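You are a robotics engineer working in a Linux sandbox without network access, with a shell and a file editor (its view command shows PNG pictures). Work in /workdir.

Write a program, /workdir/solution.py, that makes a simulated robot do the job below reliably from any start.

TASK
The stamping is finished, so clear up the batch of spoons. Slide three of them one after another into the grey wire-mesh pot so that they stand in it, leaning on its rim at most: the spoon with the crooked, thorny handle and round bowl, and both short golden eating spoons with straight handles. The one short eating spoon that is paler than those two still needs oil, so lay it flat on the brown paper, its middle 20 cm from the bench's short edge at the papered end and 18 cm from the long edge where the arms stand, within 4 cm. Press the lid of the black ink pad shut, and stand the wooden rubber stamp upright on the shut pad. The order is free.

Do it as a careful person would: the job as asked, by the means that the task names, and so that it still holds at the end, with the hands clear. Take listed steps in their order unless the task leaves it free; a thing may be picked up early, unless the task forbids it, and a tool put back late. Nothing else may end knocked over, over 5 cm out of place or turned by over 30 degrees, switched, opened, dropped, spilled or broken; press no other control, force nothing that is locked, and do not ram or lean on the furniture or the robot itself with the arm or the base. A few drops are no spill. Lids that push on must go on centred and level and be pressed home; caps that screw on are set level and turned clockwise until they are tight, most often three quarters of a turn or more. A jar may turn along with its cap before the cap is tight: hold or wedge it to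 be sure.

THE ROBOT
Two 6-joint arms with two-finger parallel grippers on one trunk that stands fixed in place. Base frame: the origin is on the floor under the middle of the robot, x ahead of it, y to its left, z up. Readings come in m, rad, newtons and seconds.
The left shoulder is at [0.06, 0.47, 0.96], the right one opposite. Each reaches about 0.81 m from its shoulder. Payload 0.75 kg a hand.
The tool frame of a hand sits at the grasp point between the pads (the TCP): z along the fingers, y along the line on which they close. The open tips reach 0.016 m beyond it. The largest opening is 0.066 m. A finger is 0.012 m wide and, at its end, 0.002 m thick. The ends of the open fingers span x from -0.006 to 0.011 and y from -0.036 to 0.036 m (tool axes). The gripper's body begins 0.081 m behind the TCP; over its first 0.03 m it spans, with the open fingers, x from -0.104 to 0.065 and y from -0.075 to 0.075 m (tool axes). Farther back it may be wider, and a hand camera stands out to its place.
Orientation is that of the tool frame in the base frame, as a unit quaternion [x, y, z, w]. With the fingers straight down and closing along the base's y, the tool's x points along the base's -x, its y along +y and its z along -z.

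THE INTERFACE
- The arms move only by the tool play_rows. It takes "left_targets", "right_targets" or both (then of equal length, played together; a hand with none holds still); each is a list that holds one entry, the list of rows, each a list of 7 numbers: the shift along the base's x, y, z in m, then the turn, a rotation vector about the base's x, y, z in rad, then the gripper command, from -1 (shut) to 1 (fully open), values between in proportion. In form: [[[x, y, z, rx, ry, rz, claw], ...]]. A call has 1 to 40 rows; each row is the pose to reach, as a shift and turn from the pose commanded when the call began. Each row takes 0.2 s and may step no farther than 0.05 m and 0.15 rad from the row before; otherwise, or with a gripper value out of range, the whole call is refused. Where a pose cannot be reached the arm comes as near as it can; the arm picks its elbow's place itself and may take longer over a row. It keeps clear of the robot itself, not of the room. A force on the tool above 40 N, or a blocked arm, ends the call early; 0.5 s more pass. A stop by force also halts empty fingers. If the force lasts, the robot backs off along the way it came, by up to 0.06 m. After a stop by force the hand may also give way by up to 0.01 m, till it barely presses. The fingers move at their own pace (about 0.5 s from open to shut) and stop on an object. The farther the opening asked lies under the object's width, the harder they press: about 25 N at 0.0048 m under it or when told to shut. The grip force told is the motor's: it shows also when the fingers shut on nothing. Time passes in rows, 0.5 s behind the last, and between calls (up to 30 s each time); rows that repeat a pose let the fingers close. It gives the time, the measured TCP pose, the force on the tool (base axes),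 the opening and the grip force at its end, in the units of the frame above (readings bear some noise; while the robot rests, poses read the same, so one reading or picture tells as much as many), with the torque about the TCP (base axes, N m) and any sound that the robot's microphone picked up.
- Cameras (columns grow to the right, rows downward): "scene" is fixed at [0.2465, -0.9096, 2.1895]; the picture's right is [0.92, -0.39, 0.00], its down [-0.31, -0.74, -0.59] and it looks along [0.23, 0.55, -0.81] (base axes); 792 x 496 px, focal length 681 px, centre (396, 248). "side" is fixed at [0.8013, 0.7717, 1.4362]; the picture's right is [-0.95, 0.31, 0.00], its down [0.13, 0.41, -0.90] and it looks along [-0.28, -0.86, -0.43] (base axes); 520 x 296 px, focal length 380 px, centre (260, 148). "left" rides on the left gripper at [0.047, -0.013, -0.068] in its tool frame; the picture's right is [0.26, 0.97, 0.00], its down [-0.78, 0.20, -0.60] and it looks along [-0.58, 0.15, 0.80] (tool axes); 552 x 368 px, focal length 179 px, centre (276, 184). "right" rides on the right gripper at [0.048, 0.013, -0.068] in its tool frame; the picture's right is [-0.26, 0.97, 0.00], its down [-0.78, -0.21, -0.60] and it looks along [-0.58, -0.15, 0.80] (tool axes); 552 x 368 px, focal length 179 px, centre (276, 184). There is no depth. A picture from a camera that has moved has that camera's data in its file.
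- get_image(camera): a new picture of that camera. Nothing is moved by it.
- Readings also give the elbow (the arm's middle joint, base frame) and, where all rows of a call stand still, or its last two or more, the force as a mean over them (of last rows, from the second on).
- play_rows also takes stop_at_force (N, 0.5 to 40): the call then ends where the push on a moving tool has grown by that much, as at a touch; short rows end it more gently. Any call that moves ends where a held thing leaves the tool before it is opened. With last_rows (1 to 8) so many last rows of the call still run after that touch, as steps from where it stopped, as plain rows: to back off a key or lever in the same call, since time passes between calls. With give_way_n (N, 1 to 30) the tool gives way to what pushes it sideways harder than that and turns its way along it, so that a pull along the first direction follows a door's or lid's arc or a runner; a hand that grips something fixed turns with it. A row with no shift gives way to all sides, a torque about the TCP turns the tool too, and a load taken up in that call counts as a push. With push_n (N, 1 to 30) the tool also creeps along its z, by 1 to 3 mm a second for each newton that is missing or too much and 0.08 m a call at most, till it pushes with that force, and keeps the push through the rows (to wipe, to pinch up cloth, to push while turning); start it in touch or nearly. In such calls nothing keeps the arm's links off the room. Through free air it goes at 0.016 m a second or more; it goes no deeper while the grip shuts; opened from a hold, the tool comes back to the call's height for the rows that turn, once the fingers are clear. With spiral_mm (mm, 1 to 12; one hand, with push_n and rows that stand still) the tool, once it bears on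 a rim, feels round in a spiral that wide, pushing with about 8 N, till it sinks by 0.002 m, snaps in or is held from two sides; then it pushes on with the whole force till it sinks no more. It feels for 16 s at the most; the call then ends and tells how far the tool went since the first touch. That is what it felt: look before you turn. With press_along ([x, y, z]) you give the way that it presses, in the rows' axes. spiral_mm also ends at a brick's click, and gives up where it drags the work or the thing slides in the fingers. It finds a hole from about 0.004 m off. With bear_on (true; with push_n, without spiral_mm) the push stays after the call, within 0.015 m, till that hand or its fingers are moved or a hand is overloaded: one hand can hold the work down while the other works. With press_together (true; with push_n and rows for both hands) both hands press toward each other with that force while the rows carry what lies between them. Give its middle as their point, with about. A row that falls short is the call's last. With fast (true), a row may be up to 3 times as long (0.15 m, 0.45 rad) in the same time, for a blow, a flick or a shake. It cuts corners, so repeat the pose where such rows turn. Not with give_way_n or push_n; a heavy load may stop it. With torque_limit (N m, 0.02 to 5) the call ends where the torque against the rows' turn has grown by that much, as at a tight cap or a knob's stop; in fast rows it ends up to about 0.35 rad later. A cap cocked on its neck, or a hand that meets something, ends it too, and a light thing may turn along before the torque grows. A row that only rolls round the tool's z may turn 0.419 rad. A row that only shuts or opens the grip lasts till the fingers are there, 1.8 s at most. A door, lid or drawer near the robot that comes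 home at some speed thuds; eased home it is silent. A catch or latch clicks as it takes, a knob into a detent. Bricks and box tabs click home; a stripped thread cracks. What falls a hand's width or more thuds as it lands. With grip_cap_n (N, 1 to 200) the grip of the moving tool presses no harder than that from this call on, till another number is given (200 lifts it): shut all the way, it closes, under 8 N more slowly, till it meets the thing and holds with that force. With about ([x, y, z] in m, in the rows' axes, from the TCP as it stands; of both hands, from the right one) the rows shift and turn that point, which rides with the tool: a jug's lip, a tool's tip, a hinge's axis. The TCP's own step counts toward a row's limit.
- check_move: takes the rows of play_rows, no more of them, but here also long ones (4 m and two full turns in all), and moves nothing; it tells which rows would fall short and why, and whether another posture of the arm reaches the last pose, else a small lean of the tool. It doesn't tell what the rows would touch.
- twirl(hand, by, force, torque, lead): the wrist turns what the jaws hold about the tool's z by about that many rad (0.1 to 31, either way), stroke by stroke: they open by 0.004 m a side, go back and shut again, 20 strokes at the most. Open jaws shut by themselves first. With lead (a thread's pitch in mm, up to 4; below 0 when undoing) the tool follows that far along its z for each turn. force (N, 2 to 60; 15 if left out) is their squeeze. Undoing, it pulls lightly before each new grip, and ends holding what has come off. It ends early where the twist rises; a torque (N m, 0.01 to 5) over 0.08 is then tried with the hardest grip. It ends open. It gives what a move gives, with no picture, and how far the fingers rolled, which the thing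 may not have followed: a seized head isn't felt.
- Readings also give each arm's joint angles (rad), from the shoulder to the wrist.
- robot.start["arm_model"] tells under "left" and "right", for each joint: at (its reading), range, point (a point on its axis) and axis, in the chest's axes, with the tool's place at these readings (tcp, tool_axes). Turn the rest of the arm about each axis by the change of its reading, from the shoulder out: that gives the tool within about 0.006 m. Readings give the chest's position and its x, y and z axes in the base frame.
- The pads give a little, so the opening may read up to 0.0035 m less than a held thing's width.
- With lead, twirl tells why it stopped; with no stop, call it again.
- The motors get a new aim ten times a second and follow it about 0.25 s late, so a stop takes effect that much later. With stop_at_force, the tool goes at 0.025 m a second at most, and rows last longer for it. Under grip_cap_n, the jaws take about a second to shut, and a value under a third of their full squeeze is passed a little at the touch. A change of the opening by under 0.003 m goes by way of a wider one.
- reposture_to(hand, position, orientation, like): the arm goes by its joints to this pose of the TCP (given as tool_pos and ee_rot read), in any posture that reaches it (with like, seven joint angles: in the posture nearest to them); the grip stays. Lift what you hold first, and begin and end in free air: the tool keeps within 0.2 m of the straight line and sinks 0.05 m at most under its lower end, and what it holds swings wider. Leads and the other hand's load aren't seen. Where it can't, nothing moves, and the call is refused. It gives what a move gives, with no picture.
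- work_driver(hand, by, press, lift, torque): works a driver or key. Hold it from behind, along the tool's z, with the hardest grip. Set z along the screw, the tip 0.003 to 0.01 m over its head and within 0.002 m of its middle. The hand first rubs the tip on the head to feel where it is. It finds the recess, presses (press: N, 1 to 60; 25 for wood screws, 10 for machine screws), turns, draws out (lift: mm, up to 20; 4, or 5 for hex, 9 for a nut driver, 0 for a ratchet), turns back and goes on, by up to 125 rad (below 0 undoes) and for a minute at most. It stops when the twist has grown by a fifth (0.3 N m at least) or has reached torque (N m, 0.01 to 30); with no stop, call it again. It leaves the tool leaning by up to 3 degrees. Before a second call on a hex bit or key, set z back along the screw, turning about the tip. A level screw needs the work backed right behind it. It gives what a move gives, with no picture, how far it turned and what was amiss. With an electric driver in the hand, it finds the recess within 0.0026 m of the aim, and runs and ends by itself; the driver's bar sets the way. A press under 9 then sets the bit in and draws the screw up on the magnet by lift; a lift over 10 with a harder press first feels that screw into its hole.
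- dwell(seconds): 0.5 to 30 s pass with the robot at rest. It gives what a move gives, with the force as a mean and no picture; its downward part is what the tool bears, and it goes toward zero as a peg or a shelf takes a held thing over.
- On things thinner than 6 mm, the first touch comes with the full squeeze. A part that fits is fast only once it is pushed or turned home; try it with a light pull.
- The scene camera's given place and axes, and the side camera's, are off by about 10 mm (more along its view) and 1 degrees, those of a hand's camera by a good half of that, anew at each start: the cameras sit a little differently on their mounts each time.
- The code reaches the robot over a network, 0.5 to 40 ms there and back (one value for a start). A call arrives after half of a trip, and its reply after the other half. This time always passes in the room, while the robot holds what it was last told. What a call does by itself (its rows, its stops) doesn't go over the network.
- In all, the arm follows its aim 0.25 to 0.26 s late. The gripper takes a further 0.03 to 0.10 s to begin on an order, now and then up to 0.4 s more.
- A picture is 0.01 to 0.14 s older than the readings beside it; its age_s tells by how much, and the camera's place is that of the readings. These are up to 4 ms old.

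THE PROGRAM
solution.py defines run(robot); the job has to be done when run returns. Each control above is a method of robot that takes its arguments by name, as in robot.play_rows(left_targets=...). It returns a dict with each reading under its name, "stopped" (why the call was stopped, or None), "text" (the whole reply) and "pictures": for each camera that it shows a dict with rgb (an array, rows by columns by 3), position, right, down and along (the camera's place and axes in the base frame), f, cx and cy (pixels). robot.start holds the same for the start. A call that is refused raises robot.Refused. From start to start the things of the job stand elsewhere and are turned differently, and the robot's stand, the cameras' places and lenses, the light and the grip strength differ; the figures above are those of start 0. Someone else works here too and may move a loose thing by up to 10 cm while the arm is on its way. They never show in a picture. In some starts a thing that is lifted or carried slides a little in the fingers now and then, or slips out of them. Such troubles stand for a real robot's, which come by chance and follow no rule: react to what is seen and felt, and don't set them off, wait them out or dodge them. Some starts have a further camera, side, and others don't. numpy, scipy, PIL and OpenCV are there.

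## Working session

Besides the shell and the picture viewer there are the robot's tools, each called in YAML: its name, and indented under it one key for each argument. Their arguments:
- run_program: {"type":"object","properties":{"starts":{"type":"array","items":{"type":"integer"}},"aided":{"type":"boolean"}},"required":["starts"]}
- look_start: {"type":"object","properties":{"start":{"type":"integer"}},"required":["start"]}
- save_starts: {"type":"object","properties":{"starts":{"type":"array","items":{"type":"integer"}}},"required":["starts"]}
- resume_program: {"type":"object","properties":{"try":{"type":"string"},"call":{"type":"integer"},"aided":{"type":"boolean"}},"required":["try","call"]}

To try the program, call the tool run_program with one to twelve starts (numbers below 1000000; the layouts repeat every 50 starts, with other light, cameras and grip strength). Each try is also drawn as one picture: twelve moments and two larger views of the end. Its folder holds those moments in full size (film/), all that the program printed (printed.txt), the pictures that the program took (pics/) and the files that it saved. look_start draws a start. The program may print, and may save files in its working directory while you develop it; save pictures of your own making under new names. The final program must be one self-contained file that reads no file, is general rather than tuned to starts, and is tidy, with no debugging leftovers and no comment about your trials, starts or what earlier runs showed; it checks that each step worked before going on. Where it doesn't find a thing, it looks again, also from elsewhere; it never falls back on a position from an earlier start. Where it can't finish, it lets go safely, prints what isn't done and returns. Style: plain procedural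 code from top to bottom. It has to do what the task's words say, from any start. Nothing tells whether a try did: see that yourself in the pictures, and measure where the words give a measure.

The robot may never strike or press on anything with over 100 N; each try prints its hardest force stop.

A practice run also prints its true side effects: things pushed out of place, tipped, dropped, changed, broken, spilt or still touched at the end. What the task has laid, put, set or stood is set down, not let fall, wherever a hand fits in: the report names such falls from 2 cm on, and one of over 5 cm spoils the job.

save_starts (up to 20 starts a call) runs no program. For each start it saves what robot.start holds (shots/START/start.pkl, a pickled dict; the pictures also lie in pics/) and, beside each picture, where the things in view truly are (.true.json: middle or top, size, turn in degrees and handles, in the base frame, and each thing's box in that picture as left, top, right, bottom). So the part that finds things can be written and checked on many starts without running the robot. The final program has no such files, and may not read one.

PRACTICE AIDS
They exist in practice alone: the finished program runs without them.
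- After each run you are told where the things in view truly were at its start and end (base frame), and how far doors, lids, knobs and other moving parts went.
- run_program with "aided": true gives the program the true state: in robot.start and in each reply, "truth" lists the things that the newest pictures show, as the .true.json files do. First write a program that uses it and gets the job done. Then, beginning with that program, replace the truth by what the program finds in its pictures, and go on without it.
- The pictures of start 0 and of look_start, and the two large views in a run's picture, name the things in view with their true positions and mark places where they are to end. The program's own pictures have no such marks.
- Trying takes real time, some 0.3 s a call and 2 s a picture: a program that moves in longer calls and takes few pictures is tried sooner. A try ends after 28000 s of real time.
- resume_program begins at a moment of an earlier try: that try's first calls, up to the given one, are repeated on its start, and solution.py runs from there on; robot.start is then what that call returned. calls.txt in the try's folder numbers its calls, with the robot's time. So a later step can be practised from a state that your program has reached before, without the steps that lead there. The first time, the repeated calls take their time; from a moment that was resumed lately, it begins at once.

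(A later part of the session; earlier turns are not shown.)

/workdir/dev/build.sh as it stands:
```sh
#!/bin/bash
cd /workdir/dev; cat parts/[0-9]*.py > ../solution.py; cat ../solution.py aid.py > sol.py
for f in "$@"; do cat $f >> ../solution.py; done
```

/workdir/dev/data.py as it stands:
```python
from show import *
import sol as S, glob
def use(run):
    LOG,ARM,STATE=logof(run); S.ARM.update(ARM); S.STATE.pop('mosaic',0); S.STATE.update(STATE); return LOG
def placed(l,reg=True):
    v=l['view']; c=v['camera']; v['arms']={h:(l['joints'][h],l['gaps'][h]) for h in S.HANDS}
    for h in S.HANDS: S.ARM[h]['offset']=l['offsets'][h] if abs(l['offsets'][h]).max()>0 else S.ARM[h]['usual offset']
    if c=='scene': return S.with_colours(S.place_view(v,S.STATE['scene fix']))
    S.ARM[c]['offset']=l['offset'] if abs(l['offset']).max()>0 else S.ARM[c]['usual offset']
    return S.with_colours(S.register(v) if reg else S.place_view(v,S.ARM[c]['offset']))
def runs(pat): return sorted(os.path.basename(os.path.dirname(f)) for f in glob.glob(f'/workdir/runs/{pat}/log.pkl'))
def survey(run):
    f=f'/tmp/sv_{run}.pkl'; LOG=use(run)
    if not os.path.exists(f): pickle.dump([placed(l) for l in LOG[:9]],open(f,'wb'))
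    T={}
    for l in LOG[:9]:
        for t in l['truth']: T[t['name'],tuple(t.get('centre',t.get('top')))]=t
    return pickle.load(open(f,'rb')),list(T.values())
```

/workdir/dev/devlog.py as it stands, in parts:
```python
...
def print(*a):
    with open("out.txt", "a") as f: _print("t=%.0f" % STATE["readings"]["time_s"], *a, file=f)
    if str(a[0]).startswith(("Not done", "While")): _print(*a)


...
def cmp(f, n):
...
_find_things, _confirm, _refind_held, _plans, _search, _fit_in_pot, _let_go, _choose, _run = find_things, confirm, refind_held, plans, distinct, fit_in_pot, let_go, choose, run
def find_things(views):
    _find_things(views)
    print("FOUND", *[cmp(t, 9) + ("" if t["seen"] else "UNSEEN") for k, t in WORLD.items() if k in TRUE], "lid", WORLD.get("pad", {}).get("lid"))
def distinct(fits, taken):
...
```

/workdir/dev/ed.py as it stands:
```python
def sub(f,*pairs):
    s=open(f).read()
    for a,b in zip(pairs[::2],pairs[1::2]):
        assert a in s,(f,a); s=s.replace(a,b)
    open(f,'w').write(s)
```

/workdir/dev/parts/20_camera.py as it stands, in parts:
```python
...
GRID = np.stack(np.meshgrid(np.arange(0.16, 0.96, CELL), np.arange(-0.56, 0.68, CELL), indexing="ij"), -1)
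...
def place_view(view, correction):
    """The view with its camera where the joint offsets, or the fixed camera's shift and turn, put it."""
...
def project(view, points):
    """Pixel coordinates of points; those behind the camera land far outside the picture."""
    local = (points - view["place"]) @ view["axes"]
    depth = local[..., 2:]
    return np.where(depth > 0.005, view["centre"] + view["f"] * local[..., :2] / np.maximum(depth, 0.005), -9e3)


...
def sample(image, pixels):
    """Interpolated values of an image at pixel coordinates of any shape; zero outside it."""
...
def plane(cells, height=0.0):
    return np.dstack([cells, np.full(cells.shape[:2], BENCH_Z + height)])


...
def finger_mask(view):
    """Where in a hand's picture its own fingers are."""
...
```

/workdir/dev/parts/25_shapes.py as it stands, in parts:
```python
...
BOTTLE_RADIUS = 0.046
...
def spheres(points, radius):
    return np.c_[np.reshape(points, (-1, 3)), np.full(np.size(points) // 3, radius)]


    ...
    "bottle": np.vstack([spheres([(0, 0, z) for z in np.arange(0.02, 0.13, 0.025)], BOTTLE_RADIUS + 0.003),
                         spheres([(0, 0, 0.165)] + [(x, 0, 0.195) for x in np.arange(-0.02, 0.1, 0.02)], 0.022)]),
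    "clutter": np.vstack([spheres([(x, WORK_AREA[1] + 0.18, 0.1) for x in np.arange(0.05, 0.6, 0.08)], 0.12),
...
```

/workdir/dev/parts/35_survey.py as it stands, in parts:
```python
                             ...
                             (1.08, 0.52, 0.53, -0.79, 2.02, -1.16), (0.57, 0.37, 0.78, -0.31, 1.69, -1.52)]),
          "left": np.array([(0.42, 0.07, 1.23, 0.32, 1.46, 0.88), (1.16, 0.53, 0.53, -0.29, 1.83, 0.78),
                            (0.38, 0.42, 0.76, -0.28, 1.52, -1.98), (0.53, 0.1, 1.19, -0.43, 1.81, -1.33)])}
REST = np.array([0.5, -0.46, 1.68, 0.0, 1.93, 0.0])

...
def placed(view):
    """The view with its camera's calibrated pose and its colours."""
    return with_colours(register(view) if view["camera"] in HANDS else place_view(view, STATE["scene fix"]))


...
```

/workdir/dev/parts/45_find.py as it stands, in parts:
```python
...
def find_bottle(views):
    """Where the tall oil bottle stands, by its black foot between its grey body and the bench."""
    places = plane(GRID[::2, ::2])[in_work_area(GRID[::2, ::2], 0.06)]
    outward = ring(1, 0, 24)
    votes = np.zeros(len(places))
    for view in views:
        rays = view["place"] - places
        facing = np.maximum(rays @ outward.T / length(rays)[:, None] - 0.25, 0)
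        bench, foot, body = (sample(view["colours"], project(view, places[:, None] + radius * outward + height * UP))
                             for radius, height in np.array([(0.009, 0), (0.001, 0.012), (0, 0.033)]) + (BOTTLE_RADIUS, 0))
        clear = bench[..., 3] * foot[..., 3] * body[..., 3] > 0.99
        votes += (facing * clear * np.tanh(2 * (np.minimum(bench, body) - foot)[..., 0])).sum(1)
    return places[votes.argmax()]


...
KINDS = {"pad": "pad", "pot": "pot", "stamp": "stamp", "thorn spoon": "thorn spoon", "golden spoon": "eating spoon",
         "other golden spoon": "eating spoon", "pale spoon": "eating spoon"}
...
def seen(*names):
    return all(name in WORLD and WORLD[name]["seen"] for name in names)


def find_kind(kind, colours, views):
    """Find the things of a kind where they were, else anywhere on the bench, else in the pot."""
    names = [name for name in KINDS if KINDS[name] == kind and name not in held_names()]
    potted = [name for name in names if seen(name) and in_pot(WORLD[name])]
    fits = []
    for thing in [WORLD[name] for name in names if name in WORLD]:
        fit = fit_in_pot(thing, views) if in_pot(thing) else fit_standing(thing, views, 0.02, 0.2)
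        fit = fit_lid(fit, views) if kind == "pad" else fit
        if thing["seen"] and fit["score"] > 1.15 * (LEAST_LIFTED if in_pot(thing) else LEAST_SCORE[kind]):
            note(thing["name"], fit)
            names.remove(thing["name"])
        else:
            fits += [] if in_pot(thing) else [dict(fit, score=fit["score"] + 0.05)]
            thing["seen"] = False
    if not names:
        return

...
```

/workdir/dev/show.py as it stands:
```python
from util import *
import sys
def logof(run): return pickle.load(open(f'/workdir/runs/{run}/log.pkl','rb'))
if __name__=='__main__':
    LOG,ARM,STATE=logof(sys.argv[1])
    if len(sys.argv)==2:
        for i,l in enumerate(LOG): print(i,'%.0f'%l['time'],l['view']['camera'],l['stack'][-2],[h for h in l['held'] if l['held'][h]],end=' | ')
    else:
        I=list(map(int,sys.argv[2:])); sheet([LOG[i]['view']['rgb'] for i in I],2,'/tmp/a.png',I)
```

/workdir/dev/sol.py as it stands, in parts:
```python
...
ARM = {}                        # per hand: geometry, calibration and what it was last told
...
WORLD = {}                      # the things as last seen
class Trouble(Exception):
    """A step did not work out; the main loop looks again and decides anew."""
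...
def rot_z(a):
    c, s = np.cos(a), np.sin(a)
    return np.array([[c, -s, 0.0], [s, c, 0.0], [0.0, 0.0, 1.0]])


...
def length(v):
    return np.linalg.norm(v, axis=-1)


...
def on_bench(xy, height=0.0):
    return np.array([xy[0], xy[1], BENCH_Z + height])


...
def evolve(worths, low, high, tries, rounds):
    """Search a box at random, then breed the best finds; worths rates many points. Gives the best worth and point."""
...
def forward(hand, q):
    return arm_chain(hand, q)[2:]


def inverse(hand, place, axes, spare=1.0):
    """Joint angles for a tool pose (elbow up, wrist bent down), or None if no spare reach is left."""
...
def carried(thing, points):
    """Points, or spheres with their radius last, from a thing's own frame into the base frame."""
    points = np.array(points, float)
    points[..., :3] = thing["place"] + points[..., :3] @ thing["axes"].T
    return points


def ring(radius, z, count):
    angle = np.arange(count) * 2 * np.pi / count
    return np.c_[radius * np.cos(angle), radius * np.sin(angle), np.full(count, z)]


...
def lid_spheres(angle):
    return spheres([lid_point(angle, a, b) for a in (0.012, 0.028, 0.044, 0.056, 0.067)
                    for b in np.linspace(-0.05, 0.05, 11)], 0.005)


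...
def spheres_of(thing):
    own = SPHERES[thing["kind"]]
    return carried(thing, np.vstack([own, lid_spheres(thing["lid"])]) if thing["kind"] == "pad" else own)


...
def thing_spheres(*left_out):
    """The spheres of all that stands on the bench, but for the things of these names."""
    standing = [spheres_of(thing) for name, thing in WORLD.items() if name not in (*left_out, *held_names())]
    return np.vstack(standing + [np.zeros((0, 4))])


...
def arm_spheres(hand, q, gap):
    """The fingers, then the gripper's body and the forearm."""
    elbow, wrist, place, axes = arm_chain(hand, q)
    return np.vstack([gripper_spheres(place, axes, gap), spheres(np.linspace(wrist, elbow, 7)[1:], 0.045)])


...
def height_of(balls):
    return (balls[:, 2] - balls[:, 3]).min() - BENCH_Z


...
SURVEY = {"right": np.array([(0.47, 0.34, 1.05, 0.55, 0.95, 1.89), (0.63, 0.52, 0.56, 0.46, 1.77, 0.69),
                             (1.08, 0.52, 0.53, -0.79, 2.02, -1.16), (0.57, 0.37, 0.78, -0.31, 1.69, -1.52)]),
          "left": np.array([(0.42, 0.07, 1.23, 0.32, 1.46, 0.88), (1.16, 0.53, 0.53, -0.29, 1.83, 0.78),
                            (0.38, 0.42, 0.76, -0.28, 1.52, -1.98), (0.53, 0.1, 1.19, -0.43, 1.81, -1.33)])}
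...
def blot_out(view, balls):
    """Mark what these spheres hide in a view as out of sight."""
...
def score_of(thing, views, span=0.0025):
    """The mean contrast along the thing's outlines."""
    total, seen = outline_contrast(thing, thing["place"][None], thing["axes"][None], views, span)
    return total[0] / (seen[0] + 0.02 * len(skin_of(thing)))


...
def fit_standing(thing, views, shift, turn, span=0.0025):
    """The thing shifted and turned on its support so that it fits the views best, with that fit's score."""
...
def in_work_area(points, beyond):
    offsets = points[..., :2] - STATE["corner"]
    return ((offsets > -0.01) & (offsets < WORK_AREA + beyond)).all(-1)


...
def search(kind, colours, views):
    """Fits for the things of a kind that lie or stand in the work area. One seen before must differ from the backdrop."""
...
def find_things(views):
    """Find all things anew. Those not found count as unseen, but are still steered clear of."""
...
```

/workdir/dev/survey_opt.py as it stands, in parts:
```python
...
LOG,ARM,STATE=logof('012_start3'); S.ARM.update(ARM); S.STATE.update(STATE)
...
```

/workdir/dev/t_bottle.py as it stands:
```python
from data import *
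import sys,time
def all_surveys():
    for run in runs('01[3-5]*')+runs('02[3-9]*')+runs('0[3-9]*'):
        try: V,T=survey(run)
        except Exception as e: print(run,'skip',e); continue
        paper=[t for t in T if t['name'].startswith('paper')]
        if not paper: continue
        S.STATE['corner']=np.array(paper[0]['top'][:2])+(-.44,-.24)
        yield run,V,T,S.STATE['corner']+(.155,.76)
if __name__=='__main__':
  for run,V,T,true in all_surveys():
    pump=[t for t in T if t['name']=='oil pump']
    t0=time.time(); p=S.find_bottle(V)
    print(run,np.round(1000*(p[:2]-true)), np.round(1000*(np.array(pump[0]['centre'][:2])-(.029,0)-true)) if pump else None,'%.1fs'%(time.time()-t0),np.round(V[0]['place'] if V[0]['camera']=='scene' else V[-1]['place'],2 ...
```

View /tmp/a.png

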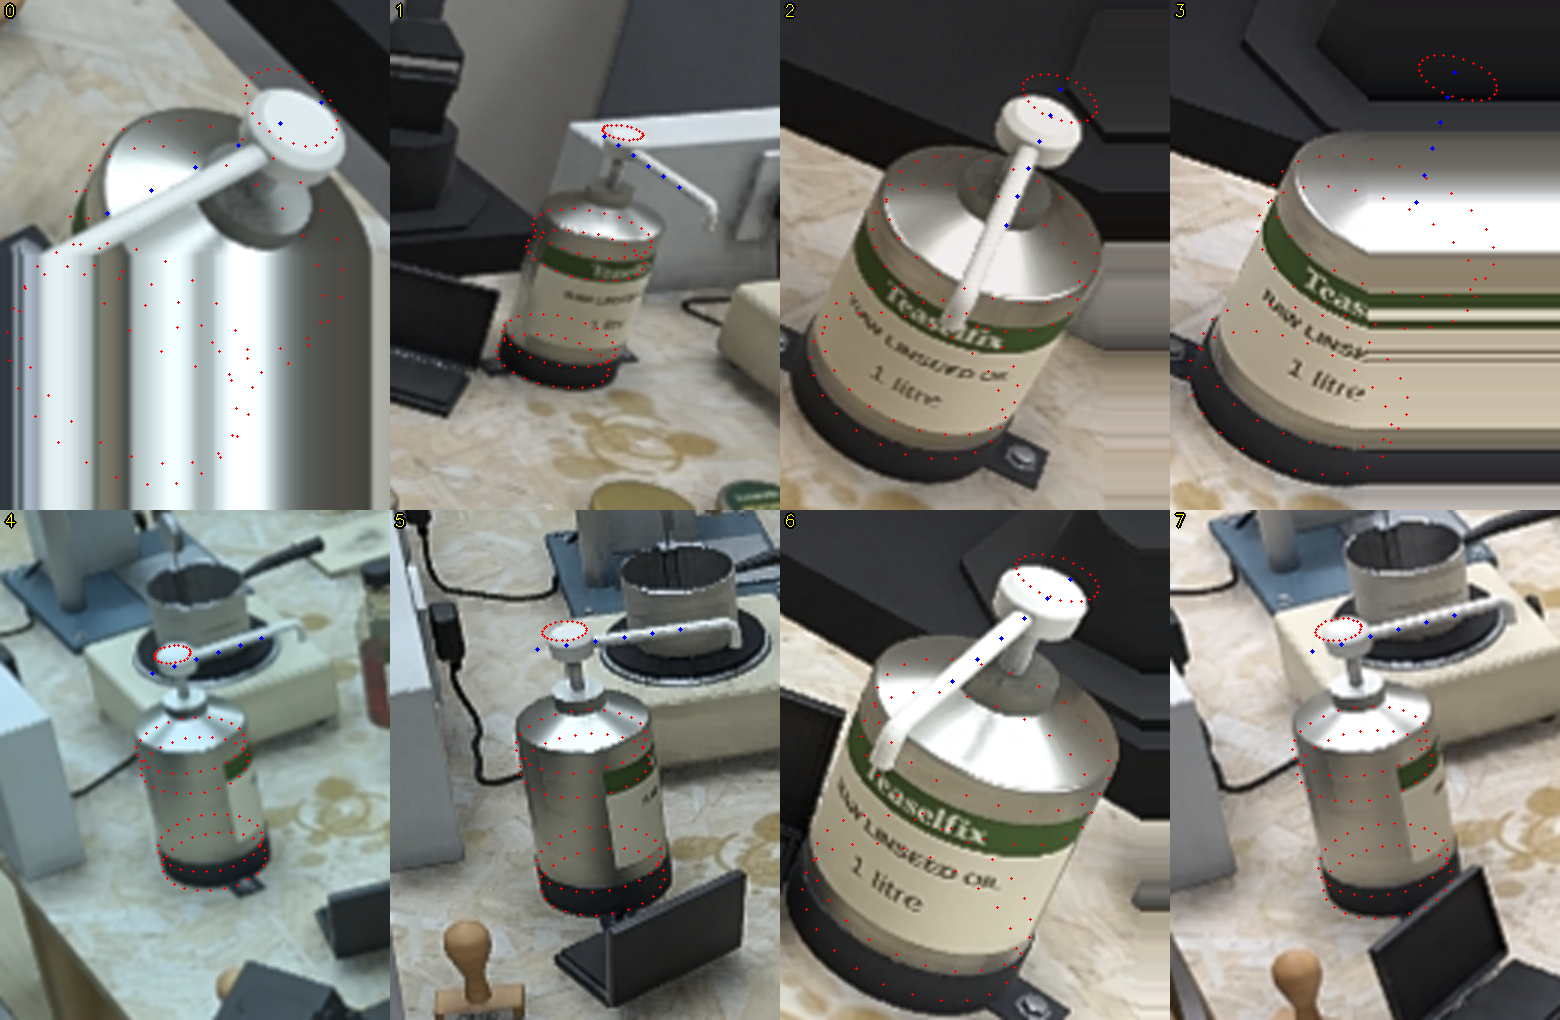

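```bash
cd /workdir/dev && sed -i 's/+(.155,.76)/+(.16,.76)/' t_bottle.py && cat > /tmp/e.py <<'E'
from t_bottle import *
np.set_printoptions(precision=2,suppress=True,linewidth=220)
UP=S.UP
R=[]
for run,V,T,true in all_surveys():
    G=S.GRID[::2,::2]; places=S.plane(G)[S.in_work_area(G,0.06)]
    out=S.ring(1,0,24); votes=np.zeros((5,len(places)))
    for v in V:
        rays=v['place']-places
        facing=np.maximum(rays@out.T/S.length(rays)[:,None]-0.25,0)
        bench,foot,body,high=(S.sample(v['colours'],S.project(v,places[:,None]+r*out+h*UP)) for r,h in ((.056,0),(.047,.011),(.045,.036),(.045,.07)))
        clear=bench[...,3]*foot[...,3]*body[...,3]>.99
        d=(np.minimum(bench,body)-foot)[...,0]
        d2=(body-foot)[...,0]
        w=facing*clear
        votes[0]+=(w*np.tanh(2*d)).sum(1)
        votes[1]+=(w*np.clip(d-0.4,-0.1,0.5)).sum(1)
        grey=foot[...,1]<body[...,1]
        votes[2]+=(w*np.clip(d*grey-0.3,-0.1,0.5)).sum(1)
        even=np.where(high[...,3]>.99,abs(high-body)[...,0],0.15)
        votes[3]+=(w*np.clip(d*grey-0.3-even,-0.1,0.5)).sum(1)
        dd=d2-np.maximum(foot[...,0]+0.6-bench[...,0],0)*0.5-4*np.maximum(foot[...,1]-0.1,0)-np.maximum(body[...,0]-bench[...,0]+0.2,0)*(bench[...,0]>foot[...,0]+.5)
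        votes[4]+=(w*np.clip(dd-0.4,-0.1,0.5)).sum(1)
    near=S.length(places[:,:2]-true)<0.03
    print(run[4:],*['| %s %.1f/%.1f'%(np.round(1000*(places[near][x[near].argmax(),:2]-true)).astype(int),x[near].max(),x[~near].max()) for x in votes],flush=True)
E
python3 - < /tmp/e.py
```

```text
start1 | [ 2 12] 18.4/6.7 | [ 2 12] 8.4/2.4 | [ 2 12] 9.0/2.1 | [ 2 12] 8.3/1.9 | [2 8] 6.1/0.9
start10 | [-6  0] 21.9/7.2 | [-6  0] 11.0/1.9 | [-6  0] 11.1/2.3 | [-6  8] 10.5/1.9 | [-6  0] 10.5/4.9
start11 | [4 4] 17.6/7.9 | [ 4 -4] 8.8/0.9 | [4 4] 9.0/1.1 | [4 4] 8.5/1.0 | [ 4 -4] 8.1/2.3
start4 | [-6  4] 21.1/7.0 | [-6  0] 10.6/1.8 | [-6  4] 10.8/2.3 | [-6  0] 9.9/2.1 | [-6  0] 10.0/4.7
start5 | [-2  8] 17.9/7.2 | [-2  0] 9.0/1.9 | [-2  4] 9.3/2.4 | [-2  8] 8.7/1.9 | [-2  0] 8.4/3.2
start7 | [-8  2] 15.1/5.3 | [-8  2] 7.5/2.5 | [-8  2] 7.8/2.6 | [-8 10] 6.4/2.5 | [-12   6] 6.6/3.7
start1 | [ 2 12] 17.9/9.6 | [ 2 12] 8.0/2.1 | [ 2 12] 8.6/2.4 | [ 2 12] 8.0/2.0 | [2 8] 5.7/1.1
start12 | [-6 -2] 19.0/11.7 | [-6  2] 9.6/2.3 | [-6  2] 9.7/2.6 | [-6  2] 9.6/2.3 | [-6 -2] 9.1/4.4
start4 | [-6  8] 21.3/6.9 | [-6  4] 10.9/1.9 | [-6  4] 11.0/2.2 | [-6  8] 10.4/2.0 | [-6  0] 10.3/4.0
start8 | [0 0] 8.2/4.5 | [0 4] 4.2/0.3 | [0 4] 4.3/0.4 | [0 4] 4.0/0.3 | [-4  4] 4.0/1.7
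start18 | [10 -6] 19.8/7.3 | [10 -2] 9.5/2.5 | [10 -2] 9.8/3.1 | [10 -2] 9.4/2.2 | [10 -2] 8.8/3.2
start28 | [ 2 -8] 12.7/8.4 | [ 2 -8] 6.1/1.3 | [ 2 -8] 6.2/1.5 | [ 2 -4] 5.4/0.8 | [ 2 -8] 5.4/1.8
start40 | [-6  6] 7.4/6.3 | [-6 -2] 3.8/0.9 | [-6 -2] 3.9/1.2 | [-10   6] 3.5/1.0 | [-2  2] 5.0/3.0
start46 | [0 2] 18.6/10.7 | [0 2] 9.4/2.2 | [0 2] 9.7/2.5 | [0 6] 8.9/2.3 | [ 0 -2] 8.3/3.5
start48 | [ 4 -8] 14.8/5.7 | [ 4 -8] 7.2/1.8 | [ 4 -8] 7.5/2.4 | [ 4 -4] 6.4/1.3 | [ 4 -8] 6.5/4.5
start7 | [-4  2] 15.2/5.4 | [-4  2] 7.5/2.3 | [-4  2] 7.8/2.6 | [-4  6] 7.0/2.3 | [-12   2] 6.6/3.7
start14 | [-6  2] 9.9/7.1 | [-6  2] 4.0/0.8 | [-6  2] 4.5/0.8 | [-6  2] 3.6/0.7 | [-10   2] 4.6/3.6
start15 | [6 0] 13.7/9.9 | [6 0] 6.5/1.7 | [6 0] 7.0/2.0 | [6 0] 6.3/1.4 | [ 6 -4] 5.8/2.7
start46 | [0 6] 18.8/10.4 | [0 6] 9.5/2.2 | [0 6] 9.7/2.4 | [0 6] 9.2/2.3 | [0 2] 8.4/3.6
start48 | [ 4 -8] 14.7/5.7 | [ 4 -8] 7.0/1.9 | [ 4 -8] 7.4/2.4 | [ 4 -4] 6.4/1.2 | [ 4 -8] 6.4/4.6
start16 | [-2 -8] 12.3/7.5 | [-2 -4] 6.5/1.6 | [-2 -4] 6.9/1.9 | [-2  4] 6.1/1.7 | [-2  0] 5.9/2.8
start17 | [-2  2] 14.8/6.0 | [-2 -2] 7.3/1.4 | [-2  2] 7.6/1.6 | [2 6] 6.8/1.3 | [-2  2] 5.9/2.6
start19 | [-8  2] 11.1/5.5 | [-4  2] 5.0/1.7 | [-4  2] 5.0/2.0 | [-4  2] 4.8/1.6 | [-4  2] 4.6/2.8
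start19 | [-8  2] 11.4/5.3 | [-4  2] 5.0/1.8 | [-4  2] 5.0/2.0 | [-4  2] 4.8/1.6 | [-4  2] 4.6/2.8
start20 | [-2  0] 4.8/7.5 | [2 0] 2.1/0.8 | [2 0] 2.1/0.7 | [2 0] 1.7/0.3 | [2 0] 1.9/1.1
start21 | [ 6 -2] 17.2/6.5 | [ 6 -2] 8.7/1.6 | [ 6 -2] 8.8/2.0 | [6 2] 8.2/1.3 | [ 6 -6] 8.3/2.9
start22 | [-2  6] 5.6/9.8 | [2 6] 3.0/0.5 | [2 6] 3.3/0.9 | [2 6] 2.9/0.6 | [2 2] 5.5/3.0
```

```bash
cd /workdir/dev && python3 - <<'E'
from ed import sub
sub('parts/45_find.py','''for radius, height in np.array([(0.009, 0), (0.001, 0.012), (0, 0.033)]) + (BOTTLE_RADIUS, 0))''','''for radius, height in np.array([(0.01, 0), (0.001, 0.011), (-0.001, 0.036)]) + (BOTTLE_RADIUS, 0))''',
'''np.tanh(2 * (np.minimum(bench, body) - foot)[..., 0])).sum(1)''','''np.clip((np.minimum(bench, body) - foot)[..., 0] - 0.4, -0.1, 0.5)).sum(1)''')
sub('parts/25_shapes.py','''spheres([(0, 0, 0.165)] + [(x, 0, 0.195) for x in np.arange(-0.02, 0.1, 0.02)], 0.022)]),''',
'''spheres([(0, 0, 0.16), (0, 0, 0.193)], 0.027),
                         spheres([(x, 0, 0.19) for x in np.arange(0.03, 0.12, 0.02)], 0.02)]),''')
E
./build.sh; python3 show.py 025_start21 4 5 6 7 0 8; ls *.py; sed -n 1,60p sv_opt.py 2>/dev/null
```

```text
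aid.py
aided1.py
chk.py
closeup.py
data.py
devlog.py
drop.py
ed.py
fingerfit.py
fit2.py
fiterr.py
fr.py
fric.py
fric2.py
fric3.py
gthand.py
gtmap.py
hull.py
kin.py
mv.py
phys1.py
phys2.py
rep.py
show.py
show_truth.py
sol.py
survey_opt.py
t_bottle.py
t_cal.py
t_find.py
t_later.py
t_order.py
t_plan.py
t_ref.py
t_travel.py
tl.py
util.py
v1_with_devlog.py
```

View /tmp/a.png

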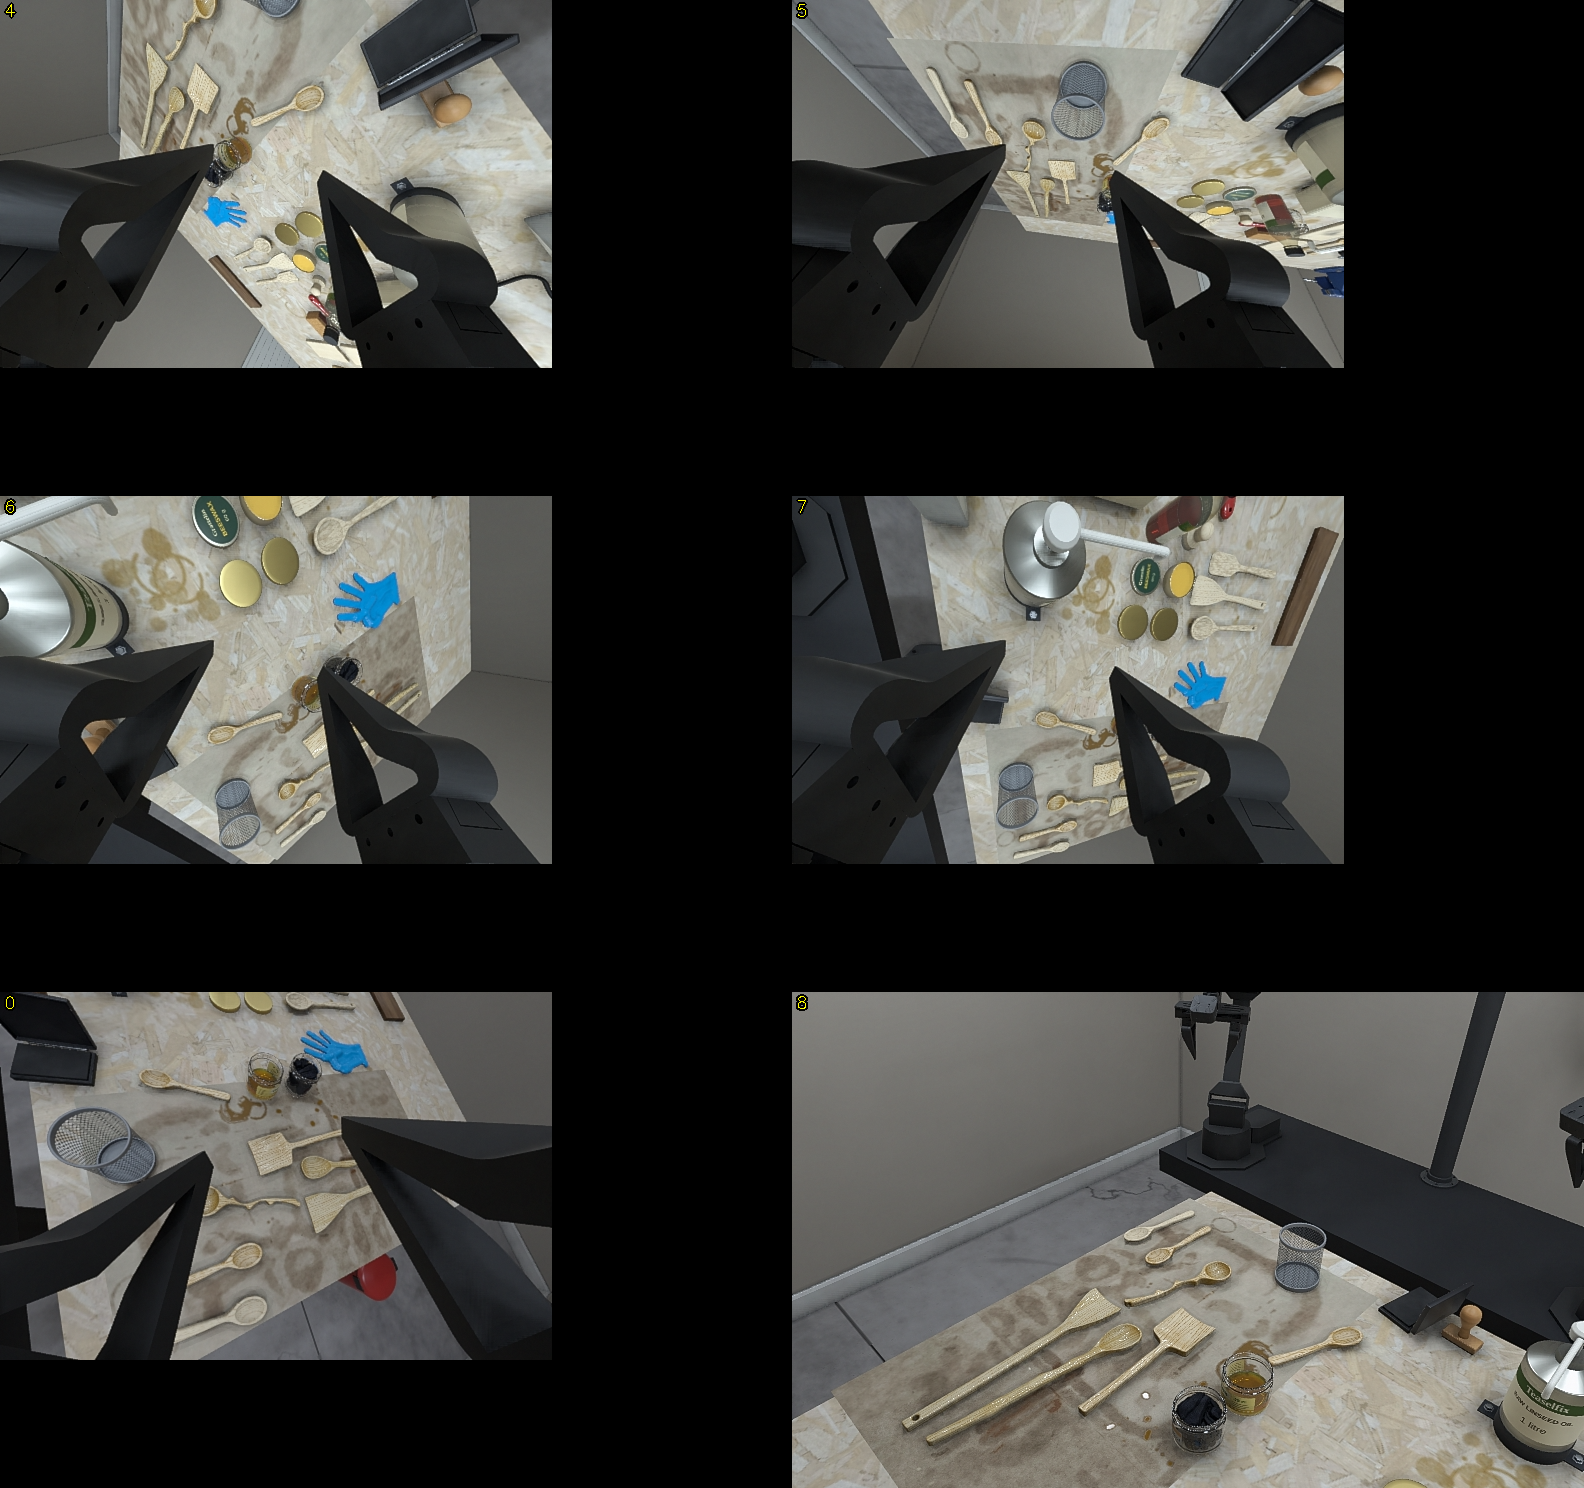

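```bash
cd /workdir/dev && cat t_find.py; cat survey_opt.py; cat > /tmp/e.py <<'E'
from data import *
np.set_printoptions(precision=3,suppress=True,linewidth=220)
V,T=survey('025_start21')
for k in ('mosaic','backdrop','golden from'): S.STATE.pop(k,0)
S.STATE['troubles']=0
S.find_things(V)
col=S.STATE['mosaic']
for f in S.search('stamp',col,V): print(f['place'],f['score'])
t=dict(kind='stamp',place=np.array([.353,.299,.88]),axes=S.rot_z(np.radians(-96)))
f=S.fit_standing(t,V,0.012,0.12); print(f['place'],f['score'],[round(S.score_of(f,[v]),2) for v in V])
B=[S.blot_out(v,S.spheres_of(S.WORLD['pad'])) for v in V]; print(S.score_of(f,B))
E
python3 - < /tmp/e.py
```

```text
from data import *
import time,sys
for run in runs(sys.argv[1]):
    V,T=survey(run); W=S.world_from_truth(T); t0=time.time(); S.WORLD.clear()
    for k in ('mosaic','corner','golden from','backdrop'): S.STATE.pop(k,0)
    S.STATE['troubles']=0
    for h in S.HANDS: S.ARM[h]['held']=None
    S.find_things(V); out=[]
    for k,f in S.WORLD.items():
        c=[w for n,w in W.items() if n.replace('other ','')==k.replace('other ','')]
        if c:
            w=min(c,key=lambda w:S.length(w['place']-f['place']))
            out.append('%s %.2f[%.0f %.0f %.0f]'%(k[:4],f.get('score',0),*(f['place']-w['place'])[:2]*1000,np.degrees(S.turn_between(w['axes'],f['axes'])[2])))
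    print(run,*out,'lid %.2f %.0fs'%(S.WORLD['pad']['lid'],time.time()-t0),flush=True)
from show import *
import sol as S, sys
LOG,ARM,STATE=logof('012_start3'); S.ARM.update(ARM); S.STATE.update(STATE)
for h in S.HANDS: S.ARM[h]['offset']=np.zeros(6)
base={h:[l['view'] for l in LOG if l['view']['camera']==h][0] for h in S.HANDS}
mask={h:(~S.finger_mask(base[h])).astype(np.float32) for h in S.HANDS}
G=np.stack(np.meshgrid(np.arange(.31,.95,.03),np.arange(-.40,.62,.03),indexing='ij'),-1).reshape(-1,2); P=np.c_[G,np.full(len(G),.88)]
onb=np.clip((G[:,1]+.43)/.2,0,1)*np.clip((G[:,0]-.27)/.06,0,1)
det=np.clip((.78-G[:,0])/.1,0,1)*np.clip((.56-G[:,1])/.1,0,1)*np.clip((G[:,1]+.5)/.2,0,1)
tex=onb*np.where((G[:,1]>.2)&(G[:,0]<.75),.5,1)*np.clip((G[:,1]+.38)/.15,0,1)
def info(h,q):
    v=S.place_view(dict(base[h],joints=q),np.zeros(6)); px=S.project(v,P); ok=S.sample(mask[h],px)>.99
    H=v['place'][2]-.88; d=S.length(P-v['place']); fp=d*d/H/v['f']
    qual=ok/(1+(fp/.0025)**2)
    J=np.stack([(S.back_project(S.place_view(dict(base[h],joints=q),1e-4*e),px)-P)[:,:2]/1e-4 for e in np.eye(6)],-1)
    w=ok*(d<2.6*H)*tex/(0.002**2+ (1.0*fp)**2)
    J[~ok]=0
    return qual,w,J
W=[('right',(.5,-.2)),('right',(.42,0)),('right',(.5,.1)),('left',(.45,.25)),('left',(.42,0)),('left',(.5,-.05))]
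WJ=[]
for h,xy in W:
    az=np.arctan2(xy[1]-ARM[h]['shoulder'][1],xy[0]-.06)
    for t,r in ((.3,0),(.5,1.5)):
        q=S.inverse(h,S.on_bench(xy,.05),S.tool_axes(az,t,r),0)
        if q is not None: WJ.append((h,np.stack([(S.forward(h,q+1e-4*e)[0]-S.forward(h,q)[0])/1e-4 for e in np.eye(6)],-1),np.argmin(S.length(G-xy))))
def score(I,hs,verbose=False):
    n=len(I); N=12+6*n
    Js=np.zeros((n,len(P),2,N))
    for k,(_,w,J) in enumerate(I):
        o=6*S.HANDS.index(hs[k]); Js[k,:,:,o:o+6]=J; Js[k,:,:,12+6*k:18+6*k]=J
    w=np.array([i[1] for i in I]); mean=np.einsum('kp,kpan->pan',w,Js)/(w.sum(0)+1e-9)[:,None,None]
    D=((Js-mean)*np.sqrt(w)[:,:,None,None]).reshape(-1,N); D=D[abs(D).sum(1)>0]
    C=np.linalg.inv(D.T@D+np.diag(1/np.r_[S.OFFSET_SPREAD,S.OFFSET_SPREAD,np.tile(S.PLAY,n)]**2))
    e=[]
    for h,J,c in WJ:
        A=np.zeros((3,N)); o=6*S.HANDS.index(h); A[:,o:o+6]=J; A[:2]-=mean[c]; e.append(np.trace(A@C@A.T))
    cal=np.sqrt(np.mean(e))*1000
    q=np.array([i[0] for i in I]); cov=(det*(1-np.exp(-1.2*q.sum(0)))).sum()/det.sum()
    best=(det*q.max(0)).sum()/det.sum(); each=np.min([(w[k]*(w.sum(0)-w[k]>0)).sum() for k in range(n)])*9e-6
    if verbose: print('cal %.2f cov %.3f best %.3f each %.0f'%(cal,cov,best,each))
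    return -0.1*cal+cov+best+.1*np.log(each+1)
def ok(h,q):
    p,a=S.forward(h,q); r=S.inverse(h,p,a,1.0)
    if r is None or abs(r-q).max()>1e-3: return False
    B=S.arm_spheres(h,q,.066)
    return S.height_of(B)>.25 and abs(q[5])<2.0 and abs(q[3])<.8 and (B[:,1]*np.sign(ARM[h]['shoulder'][1])).min()>-.12 and q[0]>.25
hs=['right']*4+['left']*4
Q=np.vstack([S.SURVEY,S.SURVEY]); I=[info(h,q) for h,q in zip(hs,Q)]; score(I,hs,True)
rng=np.random.default_rng(int(sys.argv[1]))
lo=np.array([.25,-.5,.4,-.8,.6,-2]);hi=np.array([1.3,.9,1.8,.8,2.1,2])
def rnd(h):
    while True:
        q=rng.uniform(lo,hi)
        if ok(h,q): return q
Q=np.array([rnd(h) for h in hs]); I=[info(h,q) for h,q in zip(hs,Q)]; s=score(I,hs)
for it in range(9000):
    k=it%8; q=rnd(hs[k]) if rng.random()<.3*(it<5000) else Q[k]+rng.normal(0,rng.choice([.2,.07,.03]),6)
    if not ok(hs[k],q): continue
    I2=list(I); I2[k]=info(hs[k],q); s2=score(I2,hs)
    if s2>s: s,I=s2,I2; Q[k]=q
score(I,hs,True); print(repr(Q.round(2))); print(np.array([S.forward(h,q)[0] for h,q in zip(hs,Q)]).round(2))
sheet([cv2.resize((i[0].reshape(22,-1)*400).clip(0,255)[::-1,::-1],None,fx=8,fy=8,interpolation=0) for i in I],4,'/tmp/s%s.png'%sys.argv[1])
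[0.352 0.299 0.88 ] 0.3796993110825315
[0.354 0.3   0.88 ] 0.3522187495396199
[0.627 0.07  0.88 ] 0.12290300537146884
[0.352 0.3   0.88 ] 0.3800255714329949 [np.float64(-0.0), np.float64(0.21), np.float64(0.2), np.float64(0.19), np.float64(0.45), np.float64(0.19), np.float64(0.0), np.float64(0.0), np.float64(0.63)]
0.5836966569777958
```

```bash
cd /workdir/dev && cat > /tmp/e.py <<'E'
from data import *
np.set_printoptions(precision=2,suppress=True,linewidth=220)
bases=[]
for run in ('025_start20','025_start21'):
    LOG=use(run); v=LOG[4]['view']; bases.append((v,S.ARM['left']['mount'],(~S.finger_mask(v)).astype(np.float32)))
S.ARM['left']['offset']=np.zeros(6)
h='left'; out=S.ring(1,0,24); out=out[out[:,1]>-0.45]
B=[S.on_bench((x,y)) for x in (.45,.5) for y in (.4,.45,.5)]
G=np.stack(np.meshgrid(np.arange(.32,.6,.02),np.arange(.2,.48,.02),indexing='ij'),-1).reshape(-1,2); P=np.c_[G,np.full(len(G),.9)]
def worth(q,verbose=False):
    p,a=S.forward(h,q); r=S.inverse(h,p,a,1.0)
    if r is None or abs(r-q).max()>1e-3: return -9
    A=S.arm_spheres(h,q,.066)
    if not(S.height_of(A)>.255 and abs(q[5])<2.1 and abs(q[3])<.9 and q[2]>.55 and q[1]<.55): return -9
    res=[];cov=[]
    for v,mount,mask in bases:
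        S.ARM[h]['mount']=mount; w=S.place_view(dict(v,joints=q),np.zeros(6))
        mask=cv2.erode(mask,np.ones((15,15)),borderValue=0)
        for b in B:
            ray=w['place']-b; f=np.maximum(out@ray/S.length(ray)-.25,0)
            ok=np.prod([S.sample(mask,S.project(w,b+r*out+z*S.UP))>.99 for r,z in ((.056,0),(.045,.036))],0)
            res.append((f*ok).sum()/(1+(S.length(ray)/.5)**4))
        cov.append((S.sample(mask,S.project(w,P))>.99).mean())
    if verbose: print(np.array(res),cov,w['place'])
    return min(res)+.3*np.mean(res)+1.0*np.mean(cov)
for q in S.SURVEY['left']: print(worth(q,True))
for seed in (0,1,2):
    S.STATE['troubles']=seed
    w,q=S.evolve(lambda X:np.array([worth(x) for x in X]),[-.6,-.6,.55,-.9,.5,-2.1],[1,.55,2,.9,2.1,2.1],4000,120); print(w,q); worth(q,True)
E
python3 - < /tmp/e.py
```

```text
-9
-9
-9
-9
2.7946112837799086 [-0.6  -0.56  1.87  0.53  1.81 -1.44]
[1.68 1.52 1.33 1.7  1.59 1.44 1.66 1.52 1.36 1.65 1.56 1.45] [np.float64(1.0), np.float64(1.0)] [0.2  0.56 1.19]
2.796142024251268 [-0.6  -0.56  1.87  0.54  1.82 -1.47]
[1.68 1.52 1.33 1.7  1.59 1.45 1.66 1.53 1.37 1.66 1.57 1.45] [np.float64(1.0), np.float64(1.0)] [0.2  0.56 1.19]
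2.802256057870433 [-0.6  -0.59  1.91  0.6   1.85 -1.52]
[1.7  1.54 1.34 1.71 1.6  1.44 1.69 1.55 1.37 1.69 1.59 1.46] [np.float64(1.0), np.float64(1.0)] [0.2  0.55 1.18]
```

```bash
cd /workdir/dev && sed -i 's/\[-.6,-.6,.55,-.9,.5,-2.1\]/[[0,.25,.45][seed],-.6,.55,-.9,.5,-2.1]/; s/S.height_of(A)>.255/S.height_of(A)>.25/' /tmp/e.py && python3 - < /tmp/e.py
```

```text
-9
-9
-9
[0.   0.   0.   0.01 0.03 0.05 0.   0.   0.   0.   0.02 0.04] [np.float64(0.75), np.float64(0.7806122448979592)] [0.41 0.38 1.24]
0.7687471485890114
2.290334603443617 [ 0.   -0.6   1.86  0.25  1.59 -0.82]
[1.31 1.12 0.93 1.45 1.28 1.1  1.32 1.14 0.95 1.43 1.27 1.11] [np.float64(1.0), np.float64(0.9948979591836735)] [0.22 0.47 1.2 ]
2.152621897302904 [ 0.25 -0.6   1.84  0.11  1.57 -0.6 ]
[1.18 0.99 0.84 1.31 1.16 0.99 1.18 1.02 0.86 1.3  1.15 0.99] [np.float64(0.9948979591836735), np.float64(0.9897959183673469)] [0.21 0.44 1.2 ]
2.0472325438978425 [ 0.76 -0.6   1.83 -0.22  1.61 -0.04]
[1.07 0.92 0.76 1.16 1.01 0.85 1.07 0.92 0.76 1.13 0.98 0.85] [np.float64(1.0), np.float64(1.0)] [0.18 0.39 1.21]
```

```bash
cd /workdir/dev && sed -i 's/\[\[0,.25,.45\]\[seed\],-.6,/[[0.1,.2,.3][seed],-.5,/' /tmp/e.py && python3 - < /tmp/e.py | tail -6; cat t_later.py
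```

```text
2.049411527969388 [ 0.1  -0.5   1.78  0.2   1.61 -0.71]
[1.12 0.93 0.77 1.32 1.15 0.98 1.14 0.96 0.8  1.31 1.15 0.98] [np.float64(0.9693877551020408), np.float64(0.9693877551020408)] [0.24 0.46 1.2 ]
1.9246325815185124 [ 0.99 -0.5   1.77 -0.35  1.7   0.2 ]
[0.96 0.8  0.67 1.02 0.88 0.73 0.95 0.8  0.67 0.99 0.87 0.72] [np.float64(1.0), np.float64(1.0)] [0.16 0.34 1.21]
1.9250175340230693 [ 1.   -0.5   1.77 -0.36  1.7   0.19]
[0.96 0.8  0.67 1.02 0.88 0.73 0.95 0.8  0.67 0.99 0.87 0.72] [np.float64(1.0), np.float64(1.0)] [0.17 0.35 1.21]
"""re-run find_things over all surveys of a run: t_later.py RUN [max surveys]"""
from data import *
import sys,time,copy
src=open('devlog.py').read(); exec(src[src.index('TRUE ='):src.index('_find_things,')],S.__dict__)
for run in runs(sys.argv[1]):
    LOG=use(run); ends=[i for i,l in enumerate(LOG) if l['stack'][-2]=='work' and l['view']['camera']=='scene'][:int(sys.argv[2])]
    for k in ('mosaic','corner','golden from','backdrop'): S.STATE.pop(k,0)
    S.WORLD.clear()
    for n,e in enumerate(ends):
        I=[i for i in range(e-8,e+1) if LOG[i]['stack'][-2]=='work']; V=[placed(LOG[i]) for i in I[-1:]+I[:-1]]
        S.WORLD.update({k:v for k,v in copy.deepcopy(LOG[e]['world']).items() if k in S.KINDS and not (k=='thorn spoon' and n>1 and not S.in_pot(v))})
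        for h in S.HANDS: S.ARM[h]['held']=LOG[e]['held'][h]
        S.STATE['troubles']=min(n,1); S.LOG=LOG[:e+1]; t=time.time(); S.find_things(V)
        print(run,n,*[S.cmp(t,9)+('' if t['seen'] else 'UNSEEN') for k,t in S.WORLD.items() if k in S.TRUE],'%.0fs'%(time.time()-t),flush=True)
```

```bash
cd /workdir/dev && python3 - <<'E'
from ed import sub
sub('parts/35_survey.py','''"left": np.array([(0.42, 0.07, 1.23, 0.32, 1.46, 0.88), (1.16, 0.53, 0.53, -0.29, 1.83, 0.78),
                            (0.38, 0.42, 0.76, -0.28, 1.52, -1.98), (0.53, 0.1, 1.19, -0.43, 1.81, -1.33)])}''',
'''"left": np.array([(0.42, 0.07, 1.23, 0.32, 1.46, 0.88), (1.16, 0.53, 0.53, -0.29, 1.83, 0.78),
                            (0.38, 0.42, 0.76, -0.28, 1.52, -1.98), (0.53, 0.1, 1.19, -0.43, 1.81, -1.33),
                            (0.1, -0.5, 1.78, 0.2, 1.61, -0.71)])}''')
sub('parts/45_find.py','''        find_kind(kind, colours, views)
    if "backdrop" not in STATE and seen(*KINDS):
        STATE["backdrop"] = [blot_out(view, thing_spheres("bottle", "clutter") + (0, 0, 0, 0.015)) for view in views]
''','''        find_kind(kind, colours, views)
        if kind == "pad" and seen("pad") and WORLD["pad"]["lid"] > 0.5:
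            lid = carried(WORLD["pad"], lid_spheres(WORLD["pad"]["lid"]))
            views = [blot_out(view, lid + (0, 0, 0, 0.003)) for view in views]
    if "backdrop" not in STATE and seen(*KINDS):
        STATE["backdrop"] = [blot_out(view, thing_spheres("bottle", "clutter") + (0, 0, 0, 0.015)) for view in views]
    elif "backdrop" not in STATE and STATE["troubles"] < 2:
        raise Trouble("not all things have been found")
''')
sub('data.py','''    if not os.path.exists(f): pickle.dump([placed(l) for l in LOG[:9]],open(f,'wb'))
    T={}
    for l in LOG[:9]:''','''    n=[l['view']['camera'] for l in LOG].index('scene')+1
    if not os.path.exists(f): pickle.dump([placed(l) for l in LOG[:n]],open(f,'wb'))
    T={}
    for l in LOG[:n]:''')
sub('t_later.py','range(e-8,e+1) if','range(max(e-9,0),e+1) if (i==e or LOG[i]["view"]["camera"]!="scene") and')
sub('devlog.py','''    _find_things(views)
    print("FOUND", *[cmp(t, 9)''','''    try: _find_things(views)
    finally: print("FOUND", "bottle", np.round(1000 * (WORLD["bottle"]["place"][:2] - STATE["corner"] - (.16, .76))), *[cmp(t, 10)''')
sub('t_find.py','    S.find_things(V); out=[]','''    try: S.find_things(V)
    except S.Trouble as e: print(e)
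    out=[]''')
E
./build.sh; export OMP_NUM_THREADS=1 OPENBLAS_NUM_THREADS=1; (python3 t_find.py '02[345]*' > /tmp/f1.txt 2>&1 &  python3 t_find.py '01[345]*' > /tmp/f2.txt 2>&1; wait); cat /tmp/f1.txt /tmp/f2.txt; sed -n 1,40p aid.py
```

```text
Still running in the background as job /tmp/bash_jobs.1000/b185524ab8e0 (pid 7191).
```

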